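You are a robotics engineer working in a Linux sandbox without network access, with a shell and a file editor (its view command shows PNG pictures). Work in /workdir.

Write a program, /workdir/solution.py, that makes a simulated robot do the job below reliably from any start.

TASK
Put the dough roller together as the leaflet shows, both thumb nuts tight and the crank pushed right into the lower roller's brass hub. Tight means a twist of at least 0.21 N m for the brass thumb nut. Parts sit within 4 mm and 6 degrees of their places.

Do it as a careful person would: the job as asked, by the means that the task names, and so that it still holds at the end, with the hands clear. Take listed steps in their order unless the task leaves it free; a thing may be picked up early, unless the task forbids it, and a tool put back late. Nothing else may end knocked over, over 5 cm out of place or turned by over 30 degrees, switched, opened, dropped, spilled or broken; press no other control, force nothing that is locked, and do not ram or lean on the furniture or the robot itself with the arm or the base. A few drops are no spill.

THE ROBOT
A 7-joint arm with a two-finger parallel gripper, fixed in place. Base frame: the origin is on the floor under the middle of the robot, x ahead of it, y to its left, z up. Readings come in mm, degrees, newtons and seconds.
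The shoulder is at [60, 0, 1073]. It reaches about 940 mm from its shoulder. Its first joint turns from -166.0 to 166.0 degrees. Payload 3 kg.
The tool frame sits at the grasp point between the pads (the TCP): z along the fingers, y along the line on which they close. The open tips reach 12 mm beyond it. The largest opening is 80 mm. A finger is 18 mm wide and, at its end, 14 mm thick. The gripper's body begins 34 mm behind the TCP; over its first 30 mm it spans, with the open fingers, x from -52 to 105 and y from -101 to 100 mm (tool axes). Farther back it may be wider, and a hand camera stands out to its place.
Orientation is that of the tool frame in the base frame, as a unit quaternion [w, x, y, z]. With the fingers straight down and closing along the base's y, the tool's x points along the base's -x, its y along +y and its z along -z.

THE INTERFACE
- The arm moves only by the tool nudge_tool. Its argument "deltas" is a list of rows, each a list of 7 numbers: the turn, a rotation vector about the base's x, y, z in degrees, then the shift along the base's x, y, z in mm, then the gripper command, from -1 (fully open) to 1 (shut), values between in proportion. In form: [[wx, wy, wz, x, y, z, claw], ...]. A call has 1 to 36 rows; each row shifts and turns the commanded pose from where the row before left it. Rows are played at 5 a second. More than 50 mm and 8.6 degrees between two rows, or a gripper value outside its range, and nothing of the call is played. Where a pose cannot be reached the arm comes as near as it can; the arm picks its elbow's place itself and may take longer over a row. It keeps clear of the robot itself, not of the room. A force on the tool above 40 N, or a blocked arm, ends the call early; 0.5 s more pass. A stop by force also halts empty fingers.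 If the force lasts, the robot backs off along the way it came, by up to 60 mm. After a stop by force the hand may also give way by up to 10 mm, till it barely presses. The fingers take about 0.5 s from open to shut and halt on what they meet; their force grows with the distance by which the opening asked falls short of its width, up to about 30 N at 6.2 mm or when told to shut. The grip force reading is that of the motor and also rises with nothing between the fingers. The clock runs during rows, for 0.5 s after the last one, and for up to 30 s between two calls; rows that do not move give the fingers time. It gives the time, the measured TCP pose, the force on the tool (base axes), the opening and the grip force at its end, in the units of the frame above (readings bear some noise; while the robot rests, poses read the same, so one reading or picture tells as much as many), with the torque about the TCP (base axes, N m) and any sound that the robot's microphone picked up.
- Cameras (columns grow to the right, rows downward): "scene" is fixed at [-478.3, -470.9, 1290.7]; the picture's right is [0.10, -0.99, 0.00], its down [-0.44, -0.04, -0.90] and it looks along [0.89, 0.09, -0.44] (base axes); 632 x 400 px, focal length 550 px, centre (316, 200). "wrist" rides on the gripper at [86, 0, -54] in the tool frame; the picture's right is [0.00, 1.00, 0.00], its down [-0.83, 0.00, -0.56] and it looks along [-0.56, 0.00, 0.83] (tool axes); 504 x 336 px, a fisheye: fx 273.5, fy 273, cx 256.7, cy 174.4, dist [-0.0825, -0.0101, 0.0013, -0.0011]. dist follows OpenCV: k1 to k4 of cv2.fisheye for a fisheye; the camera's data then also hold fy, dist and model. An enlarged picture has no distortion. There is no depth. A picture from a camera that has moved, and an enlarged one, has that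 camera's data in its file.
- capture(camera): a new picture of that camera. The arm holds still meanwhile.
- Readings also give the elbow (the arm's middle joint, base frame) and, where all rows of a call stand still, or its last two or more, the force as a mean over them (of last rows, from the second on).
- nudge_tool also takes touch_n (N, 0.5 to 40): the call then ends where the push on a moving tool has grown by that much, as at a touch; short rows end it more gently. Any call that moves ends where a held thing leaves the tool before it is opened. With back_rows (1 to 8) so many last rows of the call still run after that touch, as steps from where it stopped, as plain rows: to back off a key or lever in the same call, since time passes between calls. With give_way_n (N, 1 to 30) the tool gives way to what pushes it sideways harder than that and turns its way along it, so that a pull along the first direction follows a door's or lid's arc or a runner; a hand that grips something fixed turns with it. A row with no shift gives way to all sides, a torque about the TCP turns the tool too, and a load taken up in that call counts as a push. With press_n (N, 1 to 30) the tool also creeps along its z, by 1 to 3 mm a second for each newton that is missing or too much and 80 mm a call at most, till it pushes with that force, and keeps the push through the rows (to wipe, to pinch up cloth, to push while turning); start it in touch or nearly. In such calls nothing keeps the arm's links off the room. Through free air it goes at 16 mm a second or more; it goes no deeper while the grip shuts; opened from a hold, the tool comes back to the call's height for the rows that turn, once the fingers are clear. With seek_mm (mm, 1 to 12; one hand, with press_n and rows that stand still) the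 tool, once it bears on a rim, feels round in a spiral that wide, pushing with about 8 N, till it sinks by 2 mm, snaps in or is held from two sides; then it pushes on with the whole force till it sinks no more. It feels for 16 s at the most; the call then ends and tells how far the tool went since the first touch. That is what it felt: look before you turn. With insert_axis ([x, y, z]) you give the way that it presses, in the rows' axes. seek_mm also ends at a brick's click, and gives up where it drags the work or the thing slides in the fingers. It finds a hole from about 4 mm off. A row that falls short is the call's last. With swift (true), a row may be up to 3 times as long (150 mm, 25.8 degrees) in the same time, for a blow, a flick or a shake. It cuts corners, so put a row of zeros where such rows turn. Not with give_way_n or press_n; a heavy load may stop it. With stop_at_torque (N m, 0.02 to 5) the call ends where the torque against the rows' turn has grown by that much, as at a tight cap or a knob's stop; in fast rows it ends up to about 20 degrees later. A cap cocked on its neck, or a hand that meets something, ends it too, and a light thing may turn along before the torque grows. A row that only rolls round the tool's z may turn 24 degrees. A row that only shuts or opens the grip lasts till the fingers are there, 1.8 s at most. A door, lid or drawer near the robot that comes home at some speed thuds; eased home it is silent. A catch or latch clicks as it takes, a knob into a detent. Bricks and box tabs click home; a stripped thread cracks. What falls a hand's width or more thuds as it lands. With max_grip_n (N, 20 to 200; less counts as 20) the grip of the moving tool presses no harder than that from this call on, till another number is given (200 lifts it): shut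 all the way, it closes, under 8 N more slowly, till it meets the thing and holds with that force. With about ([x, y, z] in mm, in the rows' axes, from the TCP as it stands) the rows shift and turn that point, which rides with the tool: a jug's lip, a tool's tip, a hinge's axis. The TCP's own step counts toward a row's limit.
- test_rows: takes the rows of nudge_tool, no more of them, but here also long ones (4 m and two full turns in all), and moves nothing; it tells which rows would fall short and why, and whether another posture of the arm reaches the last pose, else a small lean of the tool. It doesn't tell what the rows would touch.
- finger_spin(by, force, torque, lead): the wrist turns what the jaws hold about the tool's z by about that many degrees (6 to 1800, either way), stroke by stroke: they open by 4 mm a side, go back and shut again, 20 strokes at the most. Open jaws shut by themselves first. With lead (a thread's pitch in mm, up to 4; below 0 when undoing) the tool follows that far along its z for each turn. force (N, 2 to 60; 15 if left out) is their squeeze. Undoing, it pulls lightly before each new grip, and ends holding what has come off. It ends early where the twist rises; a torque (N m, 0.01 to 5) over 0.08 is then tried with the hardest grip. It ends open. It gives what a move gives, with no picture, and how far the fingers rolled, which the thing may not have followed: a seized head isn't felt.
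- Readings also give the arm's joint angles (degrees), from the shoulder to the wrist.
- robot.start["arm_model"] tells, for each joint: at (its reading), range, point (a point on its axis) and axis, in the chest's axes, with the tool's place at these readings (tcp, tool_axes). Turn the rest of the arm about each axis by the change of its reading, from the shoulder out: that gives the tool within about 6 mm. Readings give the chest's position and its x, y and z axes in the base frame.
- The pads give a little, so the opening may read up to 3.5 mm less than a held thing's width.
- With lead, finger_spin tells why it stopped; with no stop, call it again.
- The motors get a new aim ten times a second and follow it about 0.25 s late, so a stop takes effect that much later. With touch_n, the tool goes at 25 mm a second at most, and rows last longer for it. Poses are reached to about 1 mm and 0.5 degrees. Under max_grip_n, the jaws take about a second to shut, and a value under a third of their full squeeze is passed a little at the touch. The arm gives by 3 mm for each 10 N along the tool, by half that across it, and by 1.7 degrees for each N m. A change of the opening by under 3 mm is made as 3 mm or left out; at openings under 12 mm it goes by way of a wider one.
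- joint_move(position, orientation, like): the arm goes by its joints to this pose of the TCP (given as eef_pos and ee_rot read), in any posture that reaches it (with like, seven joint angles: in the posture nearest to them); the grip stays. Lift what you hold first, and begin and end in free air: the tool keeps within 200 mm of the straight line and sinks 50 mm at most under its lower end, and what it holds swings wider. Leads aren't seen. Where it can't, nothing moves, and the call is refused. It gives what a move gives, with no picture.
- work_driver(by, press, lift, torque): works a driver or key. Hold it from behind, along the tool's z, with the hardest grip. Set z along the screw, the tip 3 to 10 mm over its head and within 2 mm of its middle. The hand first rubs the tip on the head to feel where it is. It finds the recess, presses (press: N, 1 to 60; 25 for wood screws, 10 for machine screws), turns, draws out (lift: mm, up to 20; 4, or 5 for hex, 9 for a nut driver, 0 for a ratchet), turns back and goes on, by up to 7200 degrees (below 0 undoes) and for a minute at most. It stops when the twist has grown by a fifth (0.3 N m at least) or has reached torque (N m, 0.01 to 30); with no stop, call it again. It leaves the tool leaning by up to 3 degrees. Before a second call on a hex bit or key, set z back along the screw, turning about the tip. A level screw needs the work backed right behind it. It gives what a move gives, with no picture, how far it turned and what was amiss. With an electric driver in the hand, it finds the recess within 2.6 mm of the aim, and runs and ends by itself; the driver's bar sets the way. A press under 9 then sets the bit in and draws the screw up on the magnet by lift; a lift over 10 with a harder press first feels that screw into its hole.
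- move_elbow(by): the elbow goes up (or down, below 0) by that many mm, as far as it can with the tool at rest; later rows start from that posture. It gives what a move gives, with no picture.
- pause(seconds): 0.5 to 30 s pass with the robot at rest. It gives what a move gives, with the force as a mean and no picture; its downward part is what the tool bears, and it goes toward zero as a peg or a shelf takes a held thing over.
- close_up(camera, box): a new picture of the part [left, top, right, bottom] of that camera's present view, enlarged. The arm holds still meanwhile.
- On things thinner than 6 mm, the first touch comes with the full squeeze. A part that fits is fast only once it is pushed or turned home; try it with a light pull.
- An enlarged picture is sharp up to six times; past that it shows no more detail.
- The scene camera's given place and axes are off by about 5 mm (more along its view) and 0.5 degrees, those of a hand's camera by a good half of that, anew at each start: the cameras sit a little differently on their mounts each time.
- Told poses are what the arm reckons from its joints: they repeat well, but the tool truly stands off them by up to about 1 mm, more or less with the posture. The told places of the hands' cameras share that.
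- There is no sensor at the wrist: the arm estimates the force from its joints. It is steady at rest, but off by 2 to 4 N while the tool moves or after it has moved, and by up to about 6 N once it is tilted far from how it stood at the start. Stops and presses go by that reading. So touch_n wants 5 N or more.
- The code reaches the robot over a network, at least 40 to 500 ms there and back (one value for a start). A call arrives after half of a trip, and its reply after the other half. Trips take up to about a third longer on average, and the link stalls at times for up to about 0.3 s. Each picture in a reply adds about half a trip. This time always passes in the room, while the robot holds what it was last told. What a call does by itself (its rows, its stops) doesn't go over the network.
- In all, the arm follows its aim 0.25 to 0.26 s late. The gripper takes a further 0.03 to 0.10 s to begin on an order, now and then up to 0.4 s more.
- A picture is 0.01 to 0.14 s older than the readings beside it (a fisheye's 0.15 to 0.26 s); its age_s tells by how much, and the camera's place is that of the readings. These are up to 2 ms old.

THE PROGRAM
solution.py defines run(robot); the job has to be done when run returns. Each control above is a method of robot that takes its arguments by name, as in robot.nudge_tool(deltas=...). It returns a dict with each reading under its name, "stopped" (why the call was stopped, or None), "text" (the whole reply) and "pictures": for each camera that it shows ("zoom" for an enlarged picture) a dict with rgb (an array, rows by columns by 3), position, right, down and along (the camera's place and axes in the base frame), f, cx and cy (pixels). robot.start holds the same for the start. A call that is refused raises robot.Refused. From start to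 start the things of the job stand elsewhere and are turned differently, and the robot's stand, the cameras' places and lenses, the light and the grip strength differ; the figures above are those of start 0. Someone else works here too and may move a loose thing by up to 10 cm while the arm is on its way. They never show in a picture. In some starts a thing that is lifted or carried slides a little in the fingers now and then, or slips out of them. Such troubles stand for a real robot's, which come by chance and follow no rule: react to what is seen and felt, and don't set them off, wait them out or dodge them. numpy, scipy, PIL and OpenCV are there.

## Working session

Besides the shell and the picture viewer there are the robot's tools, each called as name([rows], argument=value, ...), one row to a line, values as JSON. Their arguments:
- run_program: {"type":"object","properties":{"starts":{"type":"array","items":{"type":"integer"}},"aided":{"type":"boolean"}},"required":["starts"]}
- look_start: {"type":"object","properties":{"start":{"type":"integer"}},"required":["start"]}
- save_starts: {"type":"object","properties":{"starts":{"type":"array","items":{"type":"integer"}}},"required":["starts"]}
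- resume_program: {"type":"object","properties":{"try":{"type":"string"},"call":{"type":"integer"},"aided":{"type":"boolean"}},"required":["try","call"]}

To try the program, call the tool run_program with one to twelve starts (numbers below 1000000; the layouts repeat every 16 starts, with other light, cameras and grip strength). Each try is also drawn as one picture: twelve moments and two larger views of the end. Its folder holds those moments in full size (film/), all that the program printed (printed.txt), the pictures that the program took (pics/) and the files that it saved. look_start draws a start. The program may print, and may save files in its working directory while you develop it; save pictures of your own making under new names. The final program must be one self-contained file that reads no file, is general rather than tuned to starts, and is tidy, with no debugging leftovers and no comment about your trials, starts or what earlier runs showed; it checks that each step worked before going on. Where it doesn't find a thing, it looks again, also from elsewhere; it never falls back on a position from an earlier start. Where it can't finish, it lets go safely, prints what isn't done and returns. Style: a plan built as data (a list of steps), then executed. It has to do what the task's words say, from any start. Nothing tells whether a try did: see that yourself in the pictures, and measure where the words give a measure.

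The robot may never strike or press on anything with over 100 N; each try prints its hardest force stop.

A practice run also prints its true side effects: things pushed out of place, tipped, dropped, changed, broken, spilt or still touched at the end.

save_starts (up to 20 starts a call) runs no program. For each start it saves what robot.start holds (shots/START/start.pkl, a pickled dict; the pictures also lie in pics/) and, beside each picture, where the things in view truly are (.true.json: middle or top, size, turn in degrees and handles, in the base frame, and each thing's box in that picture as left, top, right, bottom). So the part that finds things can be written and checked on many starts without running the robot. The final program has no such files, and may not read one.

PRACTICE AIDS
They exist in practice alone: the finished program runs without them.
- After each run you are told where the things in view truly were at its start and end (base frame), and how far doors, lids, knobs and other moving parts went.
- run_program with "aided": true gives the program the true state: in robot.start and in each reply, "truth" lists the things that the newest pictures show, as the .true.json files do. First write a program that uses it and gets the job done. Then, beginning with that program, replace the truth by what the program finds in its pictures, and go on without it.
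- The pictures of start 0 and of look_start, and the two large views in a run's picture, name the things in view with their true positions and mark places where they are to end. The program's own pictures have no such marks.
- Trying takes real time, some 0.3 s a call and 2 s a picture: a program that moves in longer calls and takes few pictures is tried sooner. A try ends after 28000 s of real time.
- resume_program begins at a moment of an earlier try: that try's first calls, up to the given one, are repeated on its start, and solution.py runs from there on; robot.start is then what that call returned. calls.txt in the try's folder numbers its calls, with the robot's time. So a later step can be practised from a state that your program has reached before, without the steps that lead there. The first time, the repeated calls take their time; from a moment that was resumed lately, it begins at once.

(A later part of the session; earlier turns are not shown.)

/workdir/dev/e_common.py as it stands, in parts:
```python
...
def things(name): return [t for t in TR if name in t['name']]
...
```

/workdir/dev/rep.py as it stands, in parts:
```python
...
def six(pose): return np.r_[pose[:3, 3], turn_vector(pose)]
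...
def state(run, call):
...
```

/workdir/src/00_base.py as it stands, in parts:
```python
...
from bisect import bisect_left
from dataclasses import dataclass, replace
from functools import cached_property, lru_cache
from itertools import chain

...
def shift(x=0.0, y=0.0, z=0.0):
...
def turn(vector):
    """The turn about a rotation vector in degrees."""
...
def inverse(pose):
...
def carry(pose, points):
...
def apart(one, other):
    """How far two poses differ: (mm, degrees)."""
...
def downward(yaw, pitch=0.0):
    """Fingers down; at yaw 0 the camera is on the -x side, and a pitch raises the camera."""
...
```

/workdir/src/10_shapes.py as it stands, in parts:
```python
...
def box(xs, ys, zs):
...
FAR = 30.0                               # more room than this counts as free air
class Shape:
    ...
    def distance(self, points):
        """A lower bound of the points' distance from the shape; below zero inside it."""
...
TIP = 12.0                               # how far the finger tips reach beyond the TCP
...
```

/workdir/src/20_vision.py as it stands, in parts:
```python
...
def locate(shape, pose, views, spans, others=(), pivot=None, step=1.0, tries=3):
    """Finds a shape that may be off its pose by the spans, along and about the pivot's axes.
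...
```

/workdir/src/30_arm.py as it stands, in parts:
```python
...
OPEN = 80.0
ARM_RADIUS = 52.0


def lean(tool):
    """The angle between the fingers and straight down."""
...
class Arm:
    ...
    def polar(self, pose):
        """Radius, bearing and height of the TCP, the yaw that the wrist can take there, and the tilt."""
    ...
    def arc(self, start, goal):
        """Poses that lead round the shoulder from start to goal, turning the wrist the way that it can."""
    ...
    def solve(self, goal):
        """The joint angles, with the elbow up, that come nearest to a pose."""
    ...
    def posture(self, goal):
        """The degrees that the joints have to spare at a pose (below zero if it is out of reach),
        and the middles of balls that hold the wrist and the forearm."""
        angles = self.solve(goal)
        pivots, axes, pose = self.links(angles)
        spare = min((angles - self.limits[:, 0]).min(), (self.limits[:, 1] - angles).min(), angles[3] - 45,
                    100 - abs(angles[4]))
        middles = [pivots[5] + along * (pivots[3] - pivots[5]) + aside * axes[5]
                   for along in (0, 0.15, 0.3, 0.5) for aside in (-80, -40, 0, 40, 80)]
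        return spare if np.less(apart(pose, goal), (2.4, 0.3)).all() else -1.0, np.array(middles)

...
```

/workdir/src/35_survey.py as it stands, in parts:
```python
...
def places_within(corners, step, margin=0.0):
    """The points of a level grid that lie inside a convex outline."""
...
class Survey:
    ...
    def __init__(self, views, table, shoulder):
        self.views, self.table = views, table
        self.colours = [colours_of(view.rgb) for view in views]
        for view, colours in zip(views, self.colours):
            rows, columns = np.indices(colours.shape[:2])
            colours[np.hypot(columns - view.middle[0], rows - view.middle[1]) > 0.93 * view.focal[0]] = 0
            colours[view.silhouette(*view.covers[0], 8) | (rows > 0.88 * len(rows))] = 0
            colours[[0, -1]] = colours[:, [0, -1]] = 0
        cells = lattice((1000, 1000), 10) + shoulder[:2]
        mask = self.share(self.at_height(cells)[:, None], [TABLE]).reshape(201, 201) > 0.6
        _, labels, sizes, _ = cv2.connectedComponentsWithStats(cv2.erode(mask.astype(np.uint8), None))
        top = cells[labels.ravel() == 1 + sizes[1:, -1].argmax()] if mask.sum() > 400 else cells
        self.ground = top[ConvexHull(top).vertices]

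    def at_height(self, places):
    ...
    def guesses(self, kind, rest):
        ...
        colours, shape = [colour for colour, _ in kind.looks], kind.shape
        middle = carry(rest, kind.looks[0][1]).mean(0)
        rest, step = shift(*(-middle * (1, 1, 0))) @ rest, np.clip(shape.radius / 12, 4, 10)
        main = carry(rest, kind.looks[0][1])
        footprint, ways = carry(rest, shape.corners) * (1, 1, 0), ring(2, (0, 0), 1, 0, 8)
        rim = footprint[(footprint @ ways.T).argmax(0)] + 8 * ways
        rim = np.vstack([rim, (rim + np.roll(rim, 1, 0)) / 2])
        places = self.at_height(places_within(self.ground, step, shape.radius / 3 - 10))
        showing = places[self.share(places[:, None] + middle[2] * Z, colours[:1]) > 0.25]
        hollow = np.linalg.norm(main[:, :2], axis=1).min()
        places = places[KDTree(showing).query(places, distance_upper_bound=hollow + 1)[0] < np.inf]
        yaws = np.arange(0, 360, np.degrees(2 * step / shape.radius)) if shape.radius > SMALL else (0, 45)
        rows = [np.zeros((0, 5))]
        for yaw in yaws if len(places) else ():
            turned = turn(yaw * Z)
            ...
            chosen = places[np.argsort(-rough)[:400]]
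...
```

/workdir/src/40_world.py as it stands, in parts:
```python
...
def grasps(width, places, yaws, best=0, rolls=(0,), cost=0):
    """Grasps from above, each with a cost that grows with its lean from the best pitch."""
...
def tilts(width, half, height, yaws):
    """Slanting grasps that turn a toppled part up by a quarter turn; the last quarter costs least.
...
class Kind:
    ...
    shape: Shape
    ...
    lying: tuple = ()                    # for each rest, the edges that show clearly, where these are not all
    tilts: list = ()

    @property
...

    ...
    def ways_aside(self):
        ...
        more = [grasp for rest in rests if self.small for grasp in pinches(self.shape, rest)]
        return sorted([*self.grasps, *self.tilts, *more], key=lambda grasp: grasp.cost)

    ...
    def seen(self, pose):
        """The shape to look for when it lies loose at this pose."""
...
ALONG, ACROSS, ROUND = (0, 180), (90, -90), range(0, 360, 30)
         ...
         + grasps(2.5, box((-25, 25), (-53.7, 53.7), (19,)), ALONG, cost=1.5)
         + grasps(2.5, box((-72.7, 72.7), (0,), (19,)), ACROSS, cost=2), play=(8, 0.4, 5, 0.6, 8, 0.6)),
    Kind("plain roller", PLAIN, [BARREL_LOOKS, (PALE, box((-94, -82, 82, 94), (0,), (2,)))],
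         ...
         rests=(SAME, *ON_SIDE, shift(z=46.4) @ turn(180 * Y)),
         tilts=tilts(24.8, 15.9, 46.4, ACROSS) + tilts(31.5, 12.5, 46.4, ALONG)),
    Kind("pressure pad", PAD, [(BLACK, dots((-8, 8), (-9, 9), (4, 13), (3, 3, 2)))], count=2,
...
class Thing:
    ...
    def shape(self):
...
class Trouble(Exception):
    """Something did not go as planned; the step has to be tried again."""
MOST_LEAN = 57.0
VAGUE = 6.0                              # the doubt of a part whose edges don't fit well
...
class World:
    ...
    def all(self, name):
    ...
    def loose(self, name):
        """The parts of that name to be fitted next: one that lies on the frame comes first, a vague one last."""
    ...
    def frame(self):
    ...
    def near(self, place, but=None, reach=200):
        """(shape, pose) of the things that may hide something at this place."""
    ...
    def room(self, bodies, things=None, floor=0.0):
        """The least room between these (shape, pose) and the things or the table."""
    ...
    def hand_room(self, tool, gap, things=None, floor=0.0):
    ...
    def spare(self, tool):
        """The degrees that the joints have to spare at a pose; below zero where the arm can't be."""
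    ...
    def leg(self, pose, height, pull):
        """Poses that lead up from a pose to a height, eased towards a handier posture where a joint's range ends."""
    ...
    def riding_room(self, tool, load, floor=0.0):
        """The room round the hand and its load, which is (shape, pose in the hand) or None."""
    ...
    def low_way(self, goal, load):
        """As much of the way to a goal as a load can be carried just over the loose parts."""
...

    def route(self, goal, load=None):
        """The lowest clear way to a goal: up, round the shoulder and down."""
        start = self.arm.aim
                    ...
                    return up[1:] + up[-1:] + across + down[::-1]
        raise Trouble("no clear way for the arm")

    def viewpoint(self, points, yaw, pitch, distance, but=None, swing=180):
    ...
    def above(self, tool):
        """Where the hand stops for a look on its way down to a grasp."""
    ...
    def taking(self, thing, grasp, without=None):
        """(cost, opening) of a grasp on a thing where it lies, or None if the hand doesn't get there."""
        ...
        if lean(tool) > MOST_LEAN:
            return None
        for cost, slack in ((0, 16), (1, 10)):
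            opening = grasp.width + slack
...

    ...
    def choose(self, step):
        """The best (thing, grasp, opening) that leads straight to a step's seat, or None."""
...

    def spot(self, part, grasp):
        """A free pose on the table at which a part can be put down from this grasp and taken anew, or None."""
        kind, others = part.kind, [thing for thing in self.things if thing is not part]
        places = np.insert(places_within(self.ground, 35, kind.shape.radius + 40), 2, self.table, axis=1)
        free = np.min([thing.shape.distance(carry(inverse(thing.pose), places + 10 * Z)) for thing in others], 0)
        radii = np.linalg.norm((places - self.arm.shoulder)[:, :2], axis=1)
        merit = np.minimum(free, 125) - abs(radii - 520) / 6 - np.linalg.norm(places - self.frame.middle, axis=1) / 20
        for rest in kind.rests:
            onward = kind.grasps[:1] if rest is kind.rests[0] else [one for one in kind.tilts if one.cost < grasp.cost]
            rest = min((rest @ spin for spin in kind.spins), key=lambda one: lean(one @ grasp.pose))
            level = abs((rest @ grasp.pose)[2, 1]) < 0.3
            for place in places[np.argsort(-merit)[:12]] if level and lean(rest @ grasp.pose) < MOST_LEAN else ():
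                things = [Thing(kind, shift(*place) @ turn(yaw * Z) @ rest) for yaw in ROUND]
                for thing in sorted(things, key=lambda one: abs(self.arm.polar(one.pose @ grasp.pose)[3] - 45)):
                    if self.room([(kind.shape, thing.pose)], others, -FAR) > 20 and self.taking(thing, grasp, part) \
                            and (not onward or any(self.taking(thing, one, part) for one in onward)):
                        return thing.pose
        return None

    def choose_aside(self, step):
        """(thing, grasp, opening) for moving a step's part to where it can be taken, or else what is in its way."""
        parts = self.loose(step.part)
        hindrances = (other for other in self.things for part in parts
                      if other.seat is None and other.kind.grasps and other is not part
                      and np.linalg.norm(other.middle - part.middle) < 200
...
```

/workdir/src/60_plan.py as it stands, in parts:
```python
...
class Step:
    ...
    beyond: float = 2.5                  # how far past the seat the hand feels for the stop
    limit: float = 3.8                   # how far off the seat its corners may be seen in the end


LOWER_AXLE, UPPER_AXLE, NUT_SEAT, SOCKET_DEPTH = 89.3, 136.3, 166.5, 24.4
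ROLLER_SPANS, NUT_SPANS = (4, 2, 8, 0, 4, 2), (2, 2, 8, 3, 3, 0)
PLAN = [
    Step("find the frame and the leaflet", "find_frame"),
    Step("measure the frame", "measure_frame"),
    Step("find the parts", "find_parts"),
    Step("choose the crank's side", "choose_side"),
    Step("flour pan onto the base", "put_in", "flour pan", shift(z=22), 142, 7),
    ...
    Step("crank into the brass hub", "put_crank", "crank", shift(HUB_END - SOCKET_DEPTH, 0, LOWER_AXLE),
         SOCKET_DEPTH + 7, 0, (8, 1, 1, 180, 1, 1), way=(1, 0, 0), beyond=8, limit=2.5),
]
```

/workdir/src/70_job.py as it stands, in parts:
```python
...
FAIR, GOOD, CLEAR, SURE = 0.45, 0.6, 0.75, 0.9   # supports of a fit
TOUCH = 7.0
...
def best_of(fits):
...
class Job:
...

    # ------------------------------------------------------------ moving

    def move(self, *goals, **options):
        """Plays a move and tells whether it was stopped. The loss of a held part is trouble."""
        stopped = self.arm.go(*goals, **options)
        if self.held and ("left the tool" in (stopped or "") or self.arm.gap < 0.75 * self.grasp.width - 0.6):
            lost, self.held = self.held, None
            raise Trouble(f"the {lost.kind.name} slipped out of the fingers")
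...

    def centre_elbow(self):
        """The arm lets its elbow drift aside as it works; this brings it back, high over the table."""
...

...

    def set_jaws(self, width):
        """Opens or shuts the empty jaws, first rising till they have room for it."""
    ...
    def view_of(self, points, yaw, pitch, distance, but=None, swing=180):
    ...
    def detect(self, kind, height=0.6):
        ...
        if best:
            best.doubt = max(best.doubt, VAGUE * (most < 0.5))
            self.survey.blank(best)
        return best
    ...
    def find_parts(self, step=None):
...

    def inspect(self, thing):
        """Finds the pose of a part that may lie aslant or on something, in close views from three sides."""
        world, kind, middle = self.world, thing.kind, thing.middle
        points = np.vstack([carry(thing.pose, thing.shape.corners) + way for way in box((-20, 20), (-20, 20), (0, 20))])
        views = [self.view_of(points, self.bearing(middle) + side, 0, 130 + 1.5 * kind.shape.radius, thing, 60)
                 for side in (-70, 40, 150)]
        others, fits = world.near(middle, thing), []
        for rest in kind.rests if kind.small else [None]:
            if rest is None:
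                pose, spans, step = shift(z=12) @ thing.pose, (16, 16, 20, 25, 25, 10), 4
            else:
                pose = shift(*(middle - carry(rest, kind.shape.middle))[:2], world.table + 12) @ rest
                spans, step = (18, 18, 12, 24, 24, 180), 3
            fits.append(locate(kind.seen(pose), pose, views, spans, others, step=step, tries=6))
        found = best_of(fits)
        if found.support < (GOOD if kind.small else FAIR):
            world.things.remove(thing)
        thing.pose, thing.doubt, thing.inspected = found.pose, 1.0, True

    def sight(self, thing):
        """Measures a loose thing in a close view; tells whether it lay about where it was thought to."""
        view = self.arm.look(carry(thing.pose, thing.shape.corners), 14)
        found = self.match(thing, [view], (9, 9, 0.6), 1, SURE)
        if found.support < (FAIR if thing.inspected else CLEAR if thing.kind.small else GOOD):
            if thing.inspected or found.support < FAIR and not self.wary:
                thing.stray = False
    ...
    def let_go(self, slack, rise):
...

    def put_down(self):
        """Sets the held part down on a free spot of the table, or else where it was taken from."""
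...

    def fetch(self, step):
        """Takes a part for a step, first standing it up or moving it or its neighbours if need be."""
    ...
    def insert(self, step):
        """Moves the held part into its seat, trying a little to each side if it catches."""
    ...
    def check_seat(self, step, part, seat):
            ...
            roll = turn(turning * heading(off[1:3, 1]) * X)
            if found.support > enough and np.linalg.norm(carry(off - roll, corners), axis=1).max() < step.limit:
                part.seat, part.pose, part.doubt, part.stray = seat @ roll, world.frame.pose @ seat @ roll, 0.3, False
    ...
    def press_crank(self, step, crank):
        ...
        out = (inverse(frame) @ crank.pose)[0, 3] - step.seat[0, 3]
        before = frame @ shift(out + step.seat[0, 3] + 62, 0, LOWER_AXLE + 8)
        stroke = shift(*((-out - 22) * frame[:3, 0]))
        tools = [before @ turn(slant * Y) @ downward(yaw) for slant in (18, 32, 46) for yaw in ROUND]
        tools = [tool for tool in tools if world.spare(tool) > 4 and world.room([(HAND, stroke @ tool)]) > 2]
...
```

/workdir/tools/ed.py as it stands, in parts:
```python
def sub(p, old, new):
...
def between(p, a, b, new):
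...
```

```bash
cd /workdir && cat > dev/t_82.py <<'E'
from rep import *
w=state('030_start82',76); pan,=w.loose('flour pan'); print(six(pan.pose), w.arm.shoulder, w.arm.polar(pan.pose))
for g in pan.kind.ways_aside:
    tool=pan.pose@g.pose
    others=[o for o in w.things if o is not pan]
    if w.spare(tool)>-1 or w.arm.posture(tool)[0]>-1: print(g.cost, g.pose[:3,3], 'lean %.0f'%lean(tool), 'r %.0f'%w.arm.polar(tool)[0], 'room %.1f'%w.hand_room(tool,g.width+10,others,-FAR), 'spare %.0f %.0f %.0f'%(w.arm.posture(tool)[0], w.spare(tool), w.spare(w.above(tool))), w.taking(pan,g), w.spot(pan,g) is not None)
for r in (800,820,840,860,880,900,920):
    print(r,[ '%.0f'%w.arm.posture(shift(60+r*.8,r*.6,z)@downward(37+180,-p))[0] for z in (760,830) for p in (0,16,32,45)], w.arm.solve(shift(60+r*.8,r*.6,830)@downward(37+180,0)))
E
cd dev && python t_82.py; cd ..; ls runs/030_start90/pics | tail -60 | head -40 | tr '\n' ' '
```

```text
[ 779.6  512.   740.     0.1    0.  -124.4] [  60.     0.1 1073. ] [ 883.1   35.4  740.   194.6 -143.4  108.7]
4.5 [ 25.  -53.7  19. ] lean 24 r 842 room 27.0 spare 2 -1 3 None True
6.0 [72.7  0.  19. ] lean 32 r 815 room 27.0 spare 0 -16 -1 None True
800 ['-15', '-1', '-1', '-1', '-2', '-1', '-1', '-1'] [  36.9   69.6    0.    42.6    0.    67.8 -180.2]
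820 ['-1', '-1', '-1', '-1', '-1', '-1', '-1', '-1'] [  36.9   72.5    0.    37.1    0.    70.2 -180.2]
840 ['-1', '-1', '-1', '-1', '-1', '-1', '-1', '-1'] [  36.9   79.2    0.    25.    -0.    75.3 -180.2]
860 ['-1', '-1', '-1', '-1', '-1', '-1', '-1', '-1'] [  36.9   79.2    0.    25.    -0.    74.8 -180.2]
880 ['-1', '-1', '-1', '-1', '-1', '-1', '-1', '-1'] [  36.9   79.1    0.    25.    -0.    74.4 -180.2]
900 ['-1', '-1', '-1', '-1', '-1', '-1', '-1', '-1'] [  36.9   79.1    0.    25.    -0.    74.  -180.2]
920 ['-1', '-1', '-1', '-1', '-1', '-1', '-1', '-1'] [  36.9   79.1    0.    25.    -0.    73.7 -180.2]
457_zoom.json 457_zoom.png 459_zoom.json 459_zoom.png 461_zoom.json 461_zoom.png 463_zoom.json 463_zoom.png 466_zoom.json 466_zoom.png 468_zoom.json 468_zoom.png 471_wrist.json 471_wrist.png 473_wrist.json 473_wrist.png 475_wrist.json 475_wrist.png 477_wrist.json 477_wrist.png 481_wrist.json 481_wrist.png 483_wrist.json 483_wrist.png 485_wrist.json 485_wrist.png 487_wrist.json 487_wrist.png 494_zoom.json 494_zoom.png 496_zoom.json 496_zoom.png 498_zoom.json 498_zoom.png 500_zoom.json 500_zoom.png 503_wrist.json 503_wrist.png 507_wrist.json 507_wrist.png 
```

View /workdir/runs/030_start90/film.png

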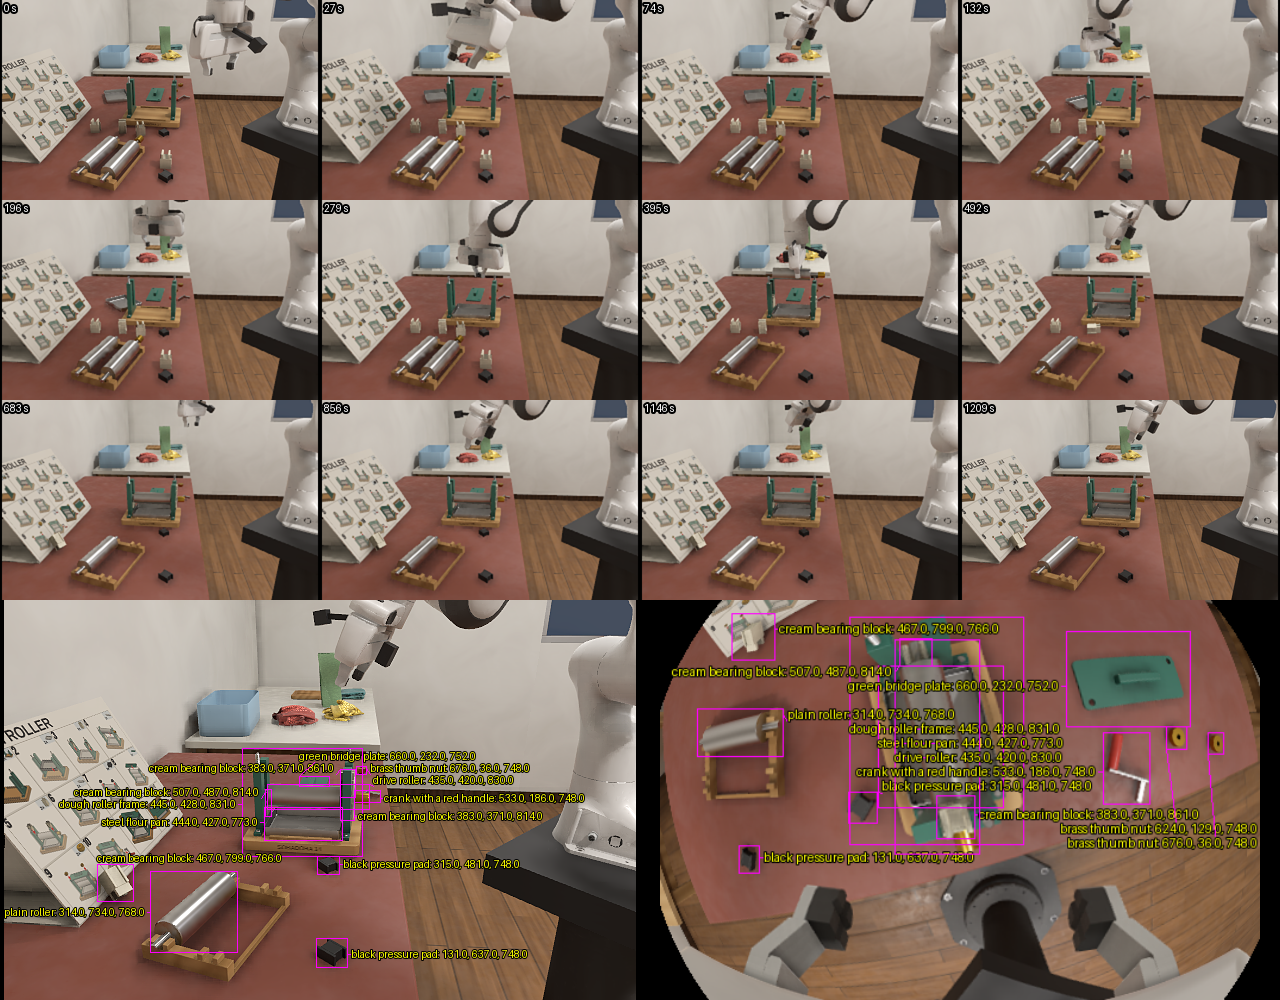

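```bash
cd /workdir && cat > dev/t_89.py <<'E'
from rep import *
w=state('030_start89',776); nut,=w.loose('thumb nut'); step=PLAN[16]; arm=w.arm
th,g,op=w.choose_aside(step); tool=th.pose@g.pose; print(g.cost, arm.polar(tool), w.spare(tool))
w.things.remove(th); arm.aim=w.above(tool); arm.gap=28
P=w.spot(th,g); goal=shift(z=25)@w.above(P@g.pose); print(arm.polar(goal), w.spare(goal), w.spare(arm.aim))
load=(th.shape,inverse(g.pose))
lw=w.low_way(goal,load); print(len(lw))
for p in arm.arc(arm.aim,goal): print(arm.polar(p), '%.0f %.0f'%(w.spare(p), w.riding_room(p,load,46)), arm.solve(p))
if lw: arm.aim=lw[-1]
print(len(w.route(goal,load)))
E
cd dev && python t_89.py; grep -c . ../runs/030_start89/calls.txt; sed -n '778,792p' ../runs/030_start89/calls.txt | cut -c1-250
```

```text
8 [631.1 -35.  761.  -68.8  53.4 -13.1] 29.886194750397834
[526.5 -21.2 845.3  21.2  -0.  -35. ] 10.252362037532922 33.93069921021255
19
[626.1 -34.4 821.5 -64.5  50.9 -14.2] 39 13 [-51.1  50.5   5.8  84.2  39.5  80.7  33.3]
[621.2 -33.7 822.7 -60.2  48.3 -15.2] 44 12 [-50.3  47.5   5.9  89.   40.2  76.3  26.9]
[616.2 -33.  823.8 -55.9  45.8 -16.3] 49 12 [-49.6  44.6   6.1  93.6  41.   71.9  20.7]
[611.2 -32.4 825.  -51.7  43.2 -17.3] 53 13 [-48.8  42.    6.3  97.8  42.   67.6  14.4]
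[606.2 -31.7 826.2 -47.4  40.7 -18.3] 57 11 [-48.   39.5   6.6 101.8  43.1  63.3   8.2]
[601.2 -31.1 827.4 -43.1  38.2 -19.4] 56 9 [-47.2  37.1   6.9 105.5  44.5  59.1   1.9]
[596.2 -30.4 828.6 -38.8  35.6 -20.4] 54 8 [-46.3  34.9   7.2 109.1  46.   55.   -4.4]
[591.3 -29.7 829.8 -34.5  33.1 -21.5] 52 8 [-45.4  32.9   7.6 112.4  47.7  50.9 -10.8]
[586.3 -29.1 831.  -30.2  30.5 -22.5] 50 9 [-44.4  31.    8.  115.5  49.6  46.9 -17.4]
[581.3 -28.4 832.2 -26.   28.  -23.5] 48 11 [-43.5  29.2   8.4 118.5  51.8  42.8 -24. ]
[576.3 -27.8 833.4 -21.7  25.4 -24.6] 46 15 [-42.5  27.5   9.  121.2  54.3  38.8 -30.9]
[571.3 -27.1 834.6 -17.4  22.9 -25.6] 43 18 [-41.6  26.1   9.8 123.7  57.1  34.9 -37.9]
[566.3 -26.5 835.8 -13.1  20.3 -26.7] 40 20 [-40.8  24.7  10.7 126.   60.3  30.9 -45.3]
[561.3 -25.8 836.9  -8.8  17.8 -27.7] 36 24 [-40.3  23.6  12.1 128.   64.   26.9 -53.1]
[556.4 -25.1 838.1  -4.5  15.3 -28.8] 32 26 [-40.3  22.7  14.  129.7  68.   22.9 -61.3]
[551.4 -24.5 839.3  -0.2  12.7 -29.8] 27 28 [-39.5  21.9  15.2 131.1  73.3  19.3 -70.5]
[546.4 -23.8 840.5   4.   10.2 -30.8] 20 30 [-39.5  21.4  17.2 132.   79.5  15.5 -80.8]
[541.4 -23.2 841.7   8.3   7.6 -31.9] 13 30 [-40.5  21.2  20.3 132.4  86.9  11.7 -92.4]
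[536.4 -22.5 842.9  12.6   5.1 -32.9] 4 30 [ -42.8   21.5   24.4  132.    96.4    7.7 -106.8]
[531.4 -21.8 844.1  16.9   2.5 -34. ] -11 30 [ -51.1   23.8   34.2  129.7  111.3    1.8 -128.8]
[526.5 -21.2 845.3  21.2  -0.  -35. ] 10 30 [-78.2  37.2  59.8 145.4  35.9 -22.7 -70.9]
794
778 1796.9 s nudge_tool
779 1801.0 s nudge_tool
780 1801.2 s close_up
781 1802.8 s nudge_tool
782 1803.7 s nudge_tool
783 1804.6 s nudge_tool
784 1805.5 s nudge_tool
785 1806.5 s nudge_tool
786 1809.6 s nudge_tool
787 1810.9 s nudge_tool
788 1812.0 s nudge_tool
789 1813.4 s nudge_tool
790 1818.2 s nudge_tool
791 1851.8 s nudge_tool
792 1853.2 s nudge_toolTraceback (most recent call last):
  File "/workdir/dev/t_89.py", line 10, in <module>
    print(len(w.route(goal,load)))
              ~~~~~~~^^^^^^^^^^^
  File "<string>", line 1064, in route
rep.Trouble: no clear way for the arm
```

```bash
cd /workdir && python -c "
import pickle;print(pickle.load(open('shots/0/start.pkl','rb'))['arm_model']['range'])"; echo == 81; grep -A50 "STEP.*first thumb" runs/030_start81/log.txt | grep -vE "refine|fit frame|measure_frame|TRUTH|detect (cr|br)" | cut -c1-200 | head -30; echo == 89; grep -A90 "STEP.*second upper" runs/030_start89/log.txt | grep -vE "refine|fit frame|measure_frame|TRUTH|detect (cr|br|th|pr|pl)" | cut -c1-200 | head -50
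```

```text
[[-164.0, 164.0], [-99.0, 99.0], [-164.0, 164.0], [6.0, 174.0], [-164.0, 164.0], [-33.0, 179.0], [-209.0, 119.0]]
== 81
1160 STEP #387 first thumb nut t 963.7 J [  50   -3   -8  123    0   60 -107]
1160   take thumb nut [505.8 -18.9 748.8] cost 0.0 open 44.8 lean 0
1166     sight thumb nut o40 sup 0.98 n 130 d [ 0.7  1.3 -0.1 -0.  -0.  89.8] at [506.5 -17.6 748.8] 90 up [-0. -0.  1.]
1174   TROUBLE #399 take the fingers did not close on the thumb nut as they should
1174   look_again
1201     joint_move #412 [  81.   -9.   -0.  126.   -0.   63. -150.] -> [79.4, -9.1, 1.8, 125.9, 0.3, 63.2, -150.4] None
1240   detect thumb nut (array([567.5, -83.3, 748.8]), 'up', array([-0., -0.,  1.]), 2.5)
1241   detect thumb nut (array([438.7,  13.3, 749. ]), 'up', array([ 0., -0.,  1.]), 2.5)
1241   surveyed #427
1241   take thumb nut [567.5 -83.3 748.8] cost 0.0 open 44.8 lean 0
1248     joint_move #430 [  48.   -9.   -0.  126.   -0.   63. -150.] -> [47.6, -8.8, 0.9, 125.8, 0.0, 63.2, -150.0] None
1254     sight thumb nut o42 sup 1.00 n 130 d [  0.9   1.7  -0.1   0.   -0.  -62.2] at [568.3 -81.6 748.8] -131 up [-0.  0.  1.]
1264   took True gap 29.2
1264   FORCED DROP thumb nut row 6 at [585.3  29.5 822.4] in frame [ 336.6 -211.2   81.4]
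1268   TROUBLE #440 insert the thumb nut slipped out of the fingers
1268   look_again
1334   detect thumb nut (array([438.7,  13.1, 748.9]), 'up', array([-0.,  0.,  1.]), 2.5)
1335   detect thumb nut (array([582. ,  11.9, 748.8]), 'up', array([-0.,  0.,  1.]), 2.5)
1335   surveyed #466
1335   take thumb nut [582.   11.9 748.8] cost 0.0 open 44.8 lean 0
1345     sight thumb nut o44 sup 0.98 n 130 d [ 0.6  2.2 -0.1 -0.   0.  89.9] at [582.6  14.1 748.8] 93 up [-0. -0.  1.]
1352   took True gap 29.4
1364     check_grasp thumb nut o45 sup 0.98 n 108 d [-0.2 -0.4  0.2 -0.  -0.  -0. ]
1373     stop #483 ommanded pose now lies on the row's line, as far along as the tool got [488.3, 362.7, 930.2] F [0.9, 0.1, 1.6] gap 29.4
1373   inserted [-1.1  0.8 -0.1  0.1 -0.   0. ] F [0.9, 0.1, 1.6]
1378     check_seat thumb nut o46 sup 0.95 n 130 d [-1.2  0.6 -0.7  0.3  0.4 -0. ]
1378 STEP #487 second thumb nut t 1204.8 J [ 84  12 -44 121  10  51 -56]
1378   take thumb nut [438.7  13.1 748.9] cost 0.0 open 44.8 lean 0
1382     joint_move #490 [ 41.  -9.  -0. 126.  -0.  63. -49.] -> [39.6, -9.0, 1.0, 125.9, 0.0, 63.1, -49.2] None
1388     sight thumb nut o47 sup 0.99 n 130 d [ 0.2  2.  -0.1  0.  -0.   7.1] at [438.9  15.1 748.8] -17 up [0. 0. 1.]
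== 89
1200 STEP #402 second upper bearing block t 977.8 J [ 31  14 -31 124  10  45   9]
1201   take bearing block [541.1 -53.3 752.8] cost 12.0 open 47.8 lean 0
1204     joint_move #405 [  0.  -9.   0. 126.   0.  63.  16.] -> [0.1, -8.8, 0.1, 125.8, 0.2, 63.1, 15.5] None
1208     sight bearing block o34 sup 0.87 n 481 d [ 1.2  0.5 -0.  -0.  -0.   0.5] at [542.3 -52.8 752.8] -95 up [-1. -0.  0.]
1209     sight bearing block o35 sup 0.26 n 500 d [ -9.5   1.4   0.    0.   -0.  170.7] at [531.6 -51.8 763.5] 171 up [ 0. -0.  1.]
1209     sight bearing block o36 sup 0.87 n 481 d [ 1.2  0.5 -0.  -0.  -0.  -8.8] at [542.3 -52.8 752.8] -71 up [-1. -0.  0.]
1209     sight bearing block o37 sup 0.46 n 500 d [ -0.4   3.5  -0.1   0.   -0.  -99.1] at [540.7 -49.7 756.1] -99 up [ 0.  1. -0.]
1210     sight bearing block o38 sup 0.29 n 484 d [-19.5   4.4   0.   -0.   -0.  -98.6] at [521.6 -48.9 763.5] 81 up [-0.  0. -1.]
1220   took True gap 30.8
1220   put_down
1234     stop #419 ommanded pose now lies on the row's line, as far along as the tool got [750.8, -214.0, 768.7] F [1.1, 2.4, 2.2] gap 30.8
1237   take bearing block [ 750.2 -213.5  752.8] cost 8 open 47.5 lean 35
1241     sight bearing block o39 sup 0.90 n 495 d [-0.1 -0.2 -0.3 -0.  -0.  -0.5] at [ 750.1 -213.7  752.5] -90 up [-1. -0. -0.]
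1248   took True gap 31.4
1248   put_down
1256     stop #432 row 3: the arm was blocked; the commanded pose is now the measured one [730.4, -251.6, 832.9] F [-2.2, 2.7, 2.3] gap 31.4
1258     stop #433 row 6: the arm was blocked; the commanded pose is now the measured one [730.2, -257.0, 827.9] F [-1.5, 0.9, 2.3] gap 31.4
1261     stop #435 row 1: the arm was blocked; the commanded pose is now the measured one [731.5, -257.7, 826.6] F [-0.8, 1.8, 2.4] gap 43.4
1262   take bearing block [ 730.1 -248.3  752.8] cost 5 open 47.5 lean 35
1271     sight bearing block o40 sup 0.88 n 500 d [ 0.1 -6.5 -0.2  0.  -0.  -0.9] at [ 730.2 -254.8  752.5] 19 up [-1.  0. -0.]
1272     sight bearing block o41 sup 0.28 n 500 d [  2.  -14.9  -0.1   0.   -0.  174. ] at [ 732.1 -263.2  763.3] 174 up [ 0. -0.  1.]
1272     sight bearing block o42 sup 0.88 n 500 d [  0.1  -6.5  -0.2   0.   -0.  -90.9] at [ 730.2 -254.8  752.5] 24 up [-1.  0. -0.]
1272     sight bearing block o43 sup 0.30 n 500 d [ -1.3 -17.8   0.   -0.    0.    8.1] at [ 728.8 -266.1  756.2] 8 up [-0.  1.  0.]
1273     sight bearing block o44 sup 0.29 n 489 d [  -1.6  -16.5   -0.3    0.     0.  -171.8] at [ 728.5 -264.8  763.2] 8 up [ 0. -0. -1.]
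1273   took False gap 47.4
1273   take bearing block [ 730.2 -254.8  752.5] cost 5 open 47.5 lean 35
1276     sight bearing block o45 sup 0.89 n 500 d [-0.1  0.2 -0.1  0.  -0.   0. ] at [ 730.1 -254.6  752.5] 24 up [-1.  0. -0.]
1277     sight bearing block o46 sup 0.31 n 500 d [-1.5 -8.7  0.  -0.  -0.   6.6] at [ 728.7 -263.5  763.5] 7 up [ 0. -0.  1.]
1277     sight bearing block o47 sup 0.89 n 500 d [ -0.1   0.2  -0.2   0.   -0.  -90.9] at [ 730.1 -254.6  752.5] 8 up [-1.  0. -0.]
1277     sight bearing block o48 sup 0.28 n 500 d [  -4.6    8.3   -0.    -0.    -0.  -170.1] at [ 725.6 -246.5  756.1] -170 up [ 0.  1. -0.]
1278     sight bearing block o49 sup 0.36 n 500 d [ -1.4 -10.   -0.1   0.   -0.    6.6] at [ 728.8 -264.8  763.4] -173 up [-0. -0. -1.]
1287   took True gap 31.2
1287   put_down
1300     stop #456 ommanded pose now lies on the row's line, as far along as the tool got [726.6, -232.7, 761.3] F [0.5, 0.6, 0.5] gap 31.2
1301   take bearing block [ 730.1 -225.1  763.5] cost 0.5 open 40.8 lean 4
1310     sight bearing block o50 sup 0.95 n 500 d [ 0.1 -1.2  0.3 -0.  -0.   0.3] at [ 730.2 -226.3  763.8] 60 up [-0. -0.  1.]
1316   took True gap 24.8
1318     stop #468 e held thing left the tool; the commanded pose is now the measured one [735.6, -172.9, 849.0] F [-1.0, 2.6, 0.0] gap 0.0
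1318   TROUBLE #468 insert the bearing block slipped out of the fingers
1318   look_again
1337     joint_move #479 [ 50.  -9.  -0. 126.  -0.  63.   0.] -> [48.5, -9.0, 1.8, 125.9, 0.1, 63.1, 0.3] None
1367     joint_move #493 [ 15.  -9.  -0. 126.  -0.  63.  60.] -> [15.6, -8.9, -1.0, 125.8, -0.3, 63.1, 60.0] None
1387   detect bearing block (array([783.1, -67.8, 756.1]), 'up', array([0., 1., 0.]), 2.5)
1390   surveyed #499
1391   take bearing block [783.1 -67.8 756.1] cost 12.0 open 41.0 lean 0
1404     sight bearing block o52 sup 0.08 n 500 d [ 9.9 -9.3 -0.  -0.  -0.  -6.4] at [793.  -77.1 756.1] -89 up [0. 1. 0.]
1404     sight bearing block o53 sup 0.09 n 500 d [19.3  4.2 -0.   0.   0.  93.9] at [802.4 -63.6 763.5] 94 up [0. 0. 1.]
1404     sight bearing block o54 sup 0.10 n 500 d [ 20.1 -16.5  -0.   -0.   -0.  -94.9] at [803.2 -84.3 752.8] -110 up [-1. -0.  0.]
1404     sight bearing block o55 sup 0.17 n 500 d [ 20.1   3.8   0.   -0.   -0.  177.7] at [803.1 -64.  756.2] 178 up [-0.  1.  0.]
1405     sight bearing block o56 sup 0.07 n 500 d [  19.6   -6.1    0.     0.    -0.  -164.9] at [802.7 -73.9 763.5] 15 up [ 0.  0. -1.]
```

```bash
cd /workdir && for s in 81 85 86 89 90 93 95; do echo == $s; grep -E "FORCED|left the tool|slipped|  take |inspected|put_down$" runs/030_start$s/log.txt | awk '/FORCED/{f=1;print;next} /left the tool/{print "   REAL"; f=1; next} /slipped/{next} f&&/take/{print; if($0 !~ /cost (5|8|1[2-9])/) f=0; next} f{print}' | sed -E 's/ at \[[^]]*\]//; s/open [0-9.]+//' | cut -c1-110; done
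```

```text
== 81
 701   FORCED DROP bearing block row 1 in frame [-172.4 -177.1  107.5]
 816   take bearing block [154.3 304.  763.9] cost 0.5  lean 4
1058   FORCED DROP bridge plate row 1 in frame [185.1 -99.5 122. ]
1125   take bridge plate [511.  200.4 752.2] cost 0.5  lean 4
1264   FORCED DROP thumb nut row 6 in frame [ 336.6 -211.2   81.4]
1335   take thumb nut [582.   11.9 748.8] cost 0.0  lean 0
== 85
 221   FORCED DROP flour pan row 1 in frame [190.8 -35.9 120.7]
 349   take flour pan [486.4 262.3 749. ] cost 0.0  lean 0
 411   FORCED DROP bearing block row 1 in frame [-247.6 -155.5  107.9]
 544   take bearing block [140.1 438.1 762.6] cost 0.5  lean 4
 703   FORCED DROP bearing block row 18 in frame [ 76.7  16.3 248.5]
 799   take bearing block [388.1 597.2 762.5] cost 2.0  lean 0
 852   FORCED DROP bearing block row 1 in frame [225.2  42.5 143.4]
 942   take bearing block [486.7 341.1 751.4] cost 5  lean 55
 970   put_down
 984   take bearing block [550.1 234.9 762.5] cost 0.5  lean 4
== 86
 297   FORCED DROP bearing block row 0 in frame [  4.6 358.7 107.5]
 400   take bearing block [190.8 670.3 763.6] cost 0.5  lean 4
1081   FORCED DROP pressure pad row 0 in frame [-73.2 146.7 104. ]
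1151   take pressure pad [310.9 503.6 748.1] cost 0.0  lean 0
1169   FORCED DROP pressure pad row 13 in frame [-60.6  64.8 228.4]
1232   take pressure pad [251.6 477.5 748.1] cost 0.0  lean 0
1315   FORCED DROP thumb nut row 5 in frame [-148.6 -153.6  185.3]
1379   take thumb nut [475.3 217.7 748.6] cost 0.0  lean 0
== 89
 230   FORCED DROP flour pan row 1 in frame [185.5 184.7  85.1]
 345   take flour pan [ 727.6 -144.6  750.3] cost 0.0  lean 0
 441   FORCED DROP bearing block row 1 in frame [ -39.7 -222.7  108.1]
 585   take bearing block [506.4 -43.6 763.4] cost 0.5  lean 4
   REAL
 733   take bearing block [431.4 187.5 763.4] cost 0.5  lean 4
 816   FORCED DROP bearing block row 1 in frame [-262.  -203.    90.3]
 932   take bearing block [515.  392.8 763.3] cost 0.5  lean 4
 963   FORCED DROP bearing block row 2 in frame [-244.  -174.2  108.2]
1046   take bearing block [533.3 371.9 763.3] cost 0.5  lean 4
   REAL
1391   take bearing block [783.1 -67.8 756.1] cost 12.0  lean 0
1475   take bearing block [ 799.7 -132.2  756.2] cost 12.0  lean 0
1500   put_down
1512   take bearing block [ 710.  -236.7  756.2] cost 5  lean 55
1530   put_down
1549   take bearing block [ 730.1 -225.1  763.5] cost 0.5  lean 4
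   REAL
1731   take pressure pad [530.1 458.5 747.8] cost 0.0  lean 0
   REAL
1995   take thumb nut [ 578.4 -355.6  748.4] cost 8  lean 55
2020   put_down
2032   put_down
2038   put_down
2046   put_down
2051   put_down
2056   put_down
2062   put_down
2065   put_down
== 90
 233   FORCED DROP flour pan row 9 in frame [-118.   171.6  227. ]
 372   take flour pan [648.7 437.4 751.4] cost 0.0  lean 0
 571   FORCED DROP bearing block row 0 in frame [ -90.9 -125.5  107.8]
 669   take bearing block [493.8 654.4 764.7] cost 0.5  lean 4
 746   FORCED DROP bearing block row 13 in frame [-90.7 -61.8 237.1]
== 93
   REAL
 555   take flour pan [706.6 426.7 750.2] cost 0.5  lean 4
   REAL
 714   take flour pan [682.6 430.6 749.7] cost 1.5  lean 0
 784   FORCED DROP bearing block row 0 in frame [ 176.6 -199.8  108.3]
 917   take bearing block [411.  637.4 763. ] cost 0.5  lean 4
   REAL
1150   take bearing block [258.4 568.  762.9] cost 0.5  lean 4
   REAL
1367   inspected True [309.3 519.  755.2  62.1 -48.  -64.8]
1367   take bearing block [287.7 513.5 761.8] cost 5  lean 18
1399   put_down
1420   take bearing block [710.2  40.  763. ] cost 0.5  lean 4
1686   FORCED DROP plain roller row 0 in frame [   3.7 -377.6   61. ]
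1754   take plain roller [282.8 815.3 767.6] cost 2.5  lean 21
1937   FORCED DROP pressure pad row 17 in frame [ 53.9 -86.2 228.7]
2009   take pressure pad [288.3 665.2 747.4] cost 2.0  lean 0
2170   FORCED DROP thumb nut row 2 in frame [147.8 255.8  80.5]
2238   take thumb nut [566.6 231.8 747.9] cost 0.5  lean 4
== 95
 451   FORCED DROP bearing block row 1 in frame [-176.     3.7  125.2]
 570   take bearing block [685.6 191.  756.2] cost 12.0  lean 0
 594   put_down
 608   take bearing block [413.3 404.9 756.4] cost 5  lean 55
 622   put_down
 637   take bearing block [390.1 404.9 763.7] cost 0.5  lean 4
 741   FORCED DROP pressure pad row 1 in frame [-282.3 -171.4   86.8]
 823   take pressure pad [693.1 252.5 748. ] cost 1.0  lean 8
 878   FORCED DROP pressure pad row 13 in frame [ -79.5 -301.9   93.8]
 957   take pressure pad [486.6 419.8 752.5] cost 5  lean 35
 975   put_down
 975   FORCED DROP pressure pad row 13 in frame [ -10.1 -318.8   86.8]
1052   take pressure pad [422.9 455.  748. ] cost 0.0  lean 0
```

```bash
cd /workdir && cat > dev/t_89b.py <<'E'
from rep import *
w=state('030_start89',402); step=PLAN[10]; arm=w.arm
th,=w.loose('bearing block')
print('leaflet',six(w.all('leaflet')[0].pose))
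for k in range(4):
    c=w.choose(step)
    if c: break
    th,g,op=w.choose_aside(step); P=w.spot(th,g); tool=P@g.pose
    print(g.cost, th.middle, '->', carry(P,th.shape.middle), arm.polar(tool), arm.solve(tool), arm.solve(shift(z=25)@w.above(tool)), w.spare(tool), w.hand_room(tool,40,w.all('leaflet')))
    th.pose=P
E
cd dev && python t_89b.py; grep -n "blocked" ../runs/0[23]*/log.txt | cut -c1-200
```

```text
leaflet [840.  111.6 740.5  -0.1   0.  -88.2]
12.0 [541.1 -53.3 752.8] -> [ 750.2 -213.5  752.8] [722.5 -17.2 768.3  47.2   0.   -0. ] [-17.2  54.4  -0.   80.8  -0.   44.7 -47.2] [-17.2  46.2  -0.   83.2  -0.   50.5 -47.2] 31.795459660880525 16.0
8 [ 750.2 -213.5  752.8] -> [ 730.1 -248.3  752.8] [715.4 -20.5 761.3 -69.5 -35.    0. ] [ -7.5  54.  -10.   87.4 -43.8  39.3 111.7] [ -8.6  43.8  -7.9  91.8 -43.   44.2 107.5] 7.296994801537366 3.7427223535953544
5 [ 730.1 -248.3  752.8] -> [ 730.1 -225.1  763.5] [ 705.3  -19.3  761.3 -100.7   47.6  -27.5] [-38.2  59.7  10.9  80.2  55.9  59.6  49.4] [-37.6  49.1   9.4  86.1  56.5  62.7  53.1] 35.23759453311786 2.8223048521294913
../runs/030_start89/log.txt:249:1256     stop #432 row 3: the arm was blocked; the commanded pose is now the measured one [730.4, -251.6, 832.9] F [-2.2, 2.7, 2.3] gap 31.4
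../runs/030_start89/log.txt:250:1258     stop #433 row 6: the arm was blocked; the commanded pose is now the measured one [730.2, -257.0, 827.9] F [-1.5, 0.9, 2.3] gap 31.4
../runs/030_start89/log.txt:251:1261     stop #435 row 1: the arm was blocked; the commanded pose is now the measured one [731.5, -257.7, 826.6] F [-0.8, 1.8, 2.4] gap 43.4
```

```bash
cd /workdir && PYTHONPATH=tools python - <<'E'
from ed import *
A,V,S,W,P,J,H='src/30_arm.py','src/20_vision.py','src/35_survey.py','src/40_world.py','src/60_plan.py','src/70_job.py','src/10_shapes.py'
sub(A,'''angles[3] - 45,
                    100 - abs(angles[4]))''','''angles[3] - 40,
                    100 - abs(angles[4]), angles[5] - 5)''')
sub(P,'''    limit: float = 3.8                   # how far off the seat its corners may be seen in the end
''','')
sub(P,'166.5, 24.4','166.5, 25.8'); sub(P,', limit=2.5)',')')
sub(J,'.max() < step.limit:','.max() < 3.8:')
sub(J,'''            best.doubt = max(best.doubt, VAGUE * (most < 0.5))
''','''            best.doubt = VAGUE if kind.grasps and most < FAIR else best.doubt
''')
sub(S,'''        self.ground = top[ConvexHull(top).vertices]
''','''        self.ground, self.shoulder = top[ConvexHull(top).vertices], shoulder
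''')
sub(S,'''        showing = places[''','''        places = places[np.linalg.norm(places - self.shoulder, axis=1) < REACH + shape.radius]
        showing = places[''')
sub(A,'''ARM_RADIUS = 52.0
''','''ARM_RADIUS, REACH = 52.0, 980.0
''')
between(J,'    def inspect(self','    def sight(','''    def inspect(self, thing):
        """Finds the pose of a part that may lie aslant or on something, in close views from three sides.

        If it is not there, the survey's next guess takes its place.
        """
        world, kind, middle = self.world, thing.kind, thing.middle
        points = np.vstack([carry(thing.pose, kind.shape.corners) + way for way in box((-20, 20), (-20, 20), (0, 20))])
        views, fits = [], []
        for side in (-70, 40, 150):
            with suppress(Trouble):
                views.append(self.view_of(points, self.bearing(middle) + side, 0, 130 + 1.5 * kind.shape.radius, thing))
        for rest in kind.rests if kind.small else [None]:
            if rest is None:
                pose, step = shift(z=12) @ thing.pose, 4
                spans, pivot = (16, 16, 20, 25 * ("roller" not in kind.name), 25, 10), pose @ shift(*kind.shape.middle)
            else:
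                pose, step = shift(*(middle - carry(rest, kind.shape.middle))[:2], world.table + 12) @ rest, 3
                spans, pivot = (18, 18, 12, 26, 26, 180), None
            fits.append(locate(kind.seen(pose), pose, views, spans, world.near(middle, thing), pivot, step, tries=6))
        thing.pose, thing.doubt, thing.inspected = best_of(fits).pose, 1.0, True
        if best_of(fits).support < (GOOD if kind.small else FAIR):
            world.things.remove(thing)
            self.find_parts()

''')
sub('src/00_base.py','from dataclasses','from contextlib import suppress\nfrom dataclasses')
between(J,'    def centre_elbow(self','    def set_jaws(','''    def go_round(self, goal):
        """Takes the lowest clear way to a goal; tells False if there is none."""
        way = self.world.route(goal, self.load)
        if way and self.move(*way, goal, goal, mm=25 if self.held else 45):
            raise Trouble("the arm was stopped on its way")
        return bool(way)

    def centre_elbow(self):
        """The arm lets its elbow drift aside as it works; this brings it back, high over the table."""
        arm = self.arm
        _, bearing, _, yaw, _, _ = arm.polar(arm.aim)
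        x, y, _ = arm.shoulder + carry(turn(bearing * Z), 500 * X)
        if not self.go_round(shift(x, y, self.world.table + 350) @ downward(bearing + np.clip(yaw, -60, 150))):
            self.move(*self.world.leg(arm.aim, self.world.table + 350, 0), mm=15, touch_n=2 * TOUCH)
        arm.centre_elbow()

    def travel(self, goal):
        arm = self.arm
        if self.held and apart(arm.aim, goal)[0] > 60 and self.move(*self.world.low_way(goal, self.load), mm=25):
            raise Trouble("the arm was stopped on its way")
        for attempt in range(3):
            if attempt == 2 or arm.swivel > (100 if self.held else 30) and apart(arm.aim, goal)[0] > 60:
                self.centre_elbow()
            if self.go_round(goal) and max(apart(arm.pose, goal)) < 2:
                return
        raise Trouble("the arm does not get to a pose")

''')
sub(J,'''    # ------------------------------------------------------------ moving

''','''    # ------------------------------------------------------------ moving

    @property
    def load(self):
        return (self.held.shape, inverse(self.grasp.pose)) if self.held else None

''')
sub(W,'''        """The lowest clear way to a goal: up, round the shoulder and down."""''','''        """The lowest clear way to a goal: up, round the shoulder and down; None if there is none."""''')
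sub(W,'''        raise Trouble("no clear way for the arm")
''','''        return None
''')
sub(W,'def route(self, goal, load=None):','def route(self, goal, load):')
between(J,'    def put_down(self','    def fetch(','''    def set_down(self, pose):
        part, tool = self.held, pose @ self.grasp.pose
        over = self.world.above(tool)
        self.travel(shift(z=25) @ over)
        if self.move(shift(z=25) @ tool, mm=20):
            raise Trouble("the arm was stopped on its way")
        self.move(shift(z=-8) @ tool, touch_n=TOUCH, mm=3)
        self.let_go(12, over[2, 3] - self.arm.pose[2, 3])
        part.pose, part.doubt = pose, 3.0

    def put_down(self):
        """Sets the held part down on a free spot of the table, or else where it was taken from."""
        pose = self.world.spot(self.held, self.grasp)
        try:
            self.set_down(self.held.pose if pose is None else pose)
        except Trouble:
            if not self.held:
                raise
            self.set_down(self.held.pose)

''')
between(W,'    def spot(self','    def choose_aside(','''    def spot(self, part, grasp):
        """A free pose on the table at which a part can be put down from this grasp and taken anew, or None."""
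        kind, others = part.kind, [thing for thing in self.things if thing is not part]
        places = np.insert(places_within(self.ground, 35, kind.shape.radius + 40), 2, self.table, axis=1)
        free = np.min([thing.shape.distance(carry(inverse(thing.pose), places + 10 * Z))
                       - 100 * (thing.kind.name == "leaflet") for thing in others], 0)
        radii = np.linalg.norm((places - self.arm.shoulder)[:, :2], axis=1)
        merit = np.minimum(free, 125) - abs(radii - 520) / 6 - np.linalg.norm(places - self.frame.middle, axis=1) / 20
        for rest in kind.rests:
            onward = kind.grasps[:1] if rest is kind.rests[0] else [one for one in kind.extras if one.cost < grasp.cost]
            rest = min((rest @ spin for spin in kind.spins), key=lambda one: lean(one @ grasp.pose))
            if abs((rest @ grasp.pose)[2, 1]) > 0.3 or lean(rest @ grasp.pose) > MOST_LEAN:
                continue
            for limit, place in product((0.5, np.inf), places[np.argsort(-merit)[:12]]):
                things = [Thing(kind, shift(*place) @ turn(yaw * Z) @ rest) for yaw in ROUND]
                for thing in sorted(things, key=lambda one: abs(self.arm.polar(one.pose @ grasp.pose)[3] - 45)):
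                    roomy = self.room([(kind.shape, thing.pose)], others, -FAR) > 20
                    takings = (self.taking(thing, one, part) for one in (grasp, *onward))
                    easy = (taking is not None and taking[0] < limit for taking in takings)
                    if roomy and next(easy) and (not onward or any(easy)):
                        return thing.pose
        return None

''')
sub('src/00_base.py','import chain','import chain, product')
s=open(W).read()
s=s.replace("    tilts: list = ()\n","    extras: list = ()                    # further grasps, to stand it up or move it\n").replace("*self.tilts, *more","*self.extras, *more").replace("tilts=tilts(","extras=tilts(")
open(W,'w').write(s)
sub(W,'''ACROSS, cost=2), play=(8, 0.4, 5, 0.6, 8, 0.6)),''','''ACROSS, cost=2), play=(8, 0.4, 5, 0.6, 8, 0.6),
         extras=grasps(2.5, box((-55, 55), (-53.7, 53.7), (19,)), ALONG, cost=5)
         + grasps(2.5, box((-72.7, 72.7), (-35, 35), (19,)), ACROSS, cost=5)),''')
sub(J,'''62, 0, LOWER_AXLE + 8)''','''59, 0, LOWER_AXLE - 2)''')
sub(J,'''(-out - 22)''','''(-out - 24)''')
sub(J,'''@ downward(yaw) for slant''','''@ downward(yaw) @ shift(z=-TIP) for slant''')
E
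./build.sh; grep -n "tilts" dev/t_topple.py dev/t_plan.py; cat dev/t_topple.py
```

```text
1834 solution.py
from off import *
rng=np.random.default_rng(int(sys.argv[1]))
for trial in range(int(sys.argv[2])):
  for name,k in (('bearing block',1),('bearing block',2),('bearing block',3),('pressure pad',1),('pressure pad',2),('thumb nut',1),('thumb nut',2),('crank',1)):
    s=int(rng.integers(16)); w=world(s); kind=KINDS[name]; t=time.time()
    if s==11: w.frame.pose=w.frame.pose@turn(180*Z)
    n=[i for i,st in enumerate(PLAN) if st.part==name][-1]; step=PLAN[n]
    for st in PLAN[:n]:
        if st.part:
            th=w.loose(st.part)[int(rng.integers(len(w.loose(st.part))))]; th.seat=st.seat; th.pose=w.frame.pose@st.seat; th.doubt=.3
    th=w.loose(name)[0]; p0=th.middle; others=[x for x in w.things if x is not th]
    while True:
        th.pose=shift(*(p0[:2]+rng.normal(0,35,2)),740)@turn(rng.uniform(0,360)*Z)@kind.rests[k]
        if w.room([(kind.shape,th.pose)],others,-FAR)>0: break
    th.doubt=1; out=[]
    for _ in range(6):
        if w.choose(step): out.append('OK'); break
        a=w.choose_aside(step)
        if not a: out.append('STUCK room %.0f'%w.room([(kind.shape,th.pose)],others,-FAR)); break
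        x,g,op=a; P=w.spot(x,g); out.append('%s c%.0f up%s'%('' if x is th else x.kind.name,g.cost,P[2,:3].round().astype(int))); x.pose=P
    print(s,name,k,out,'%.0f s'%(time.time()-t),flush=True)
```

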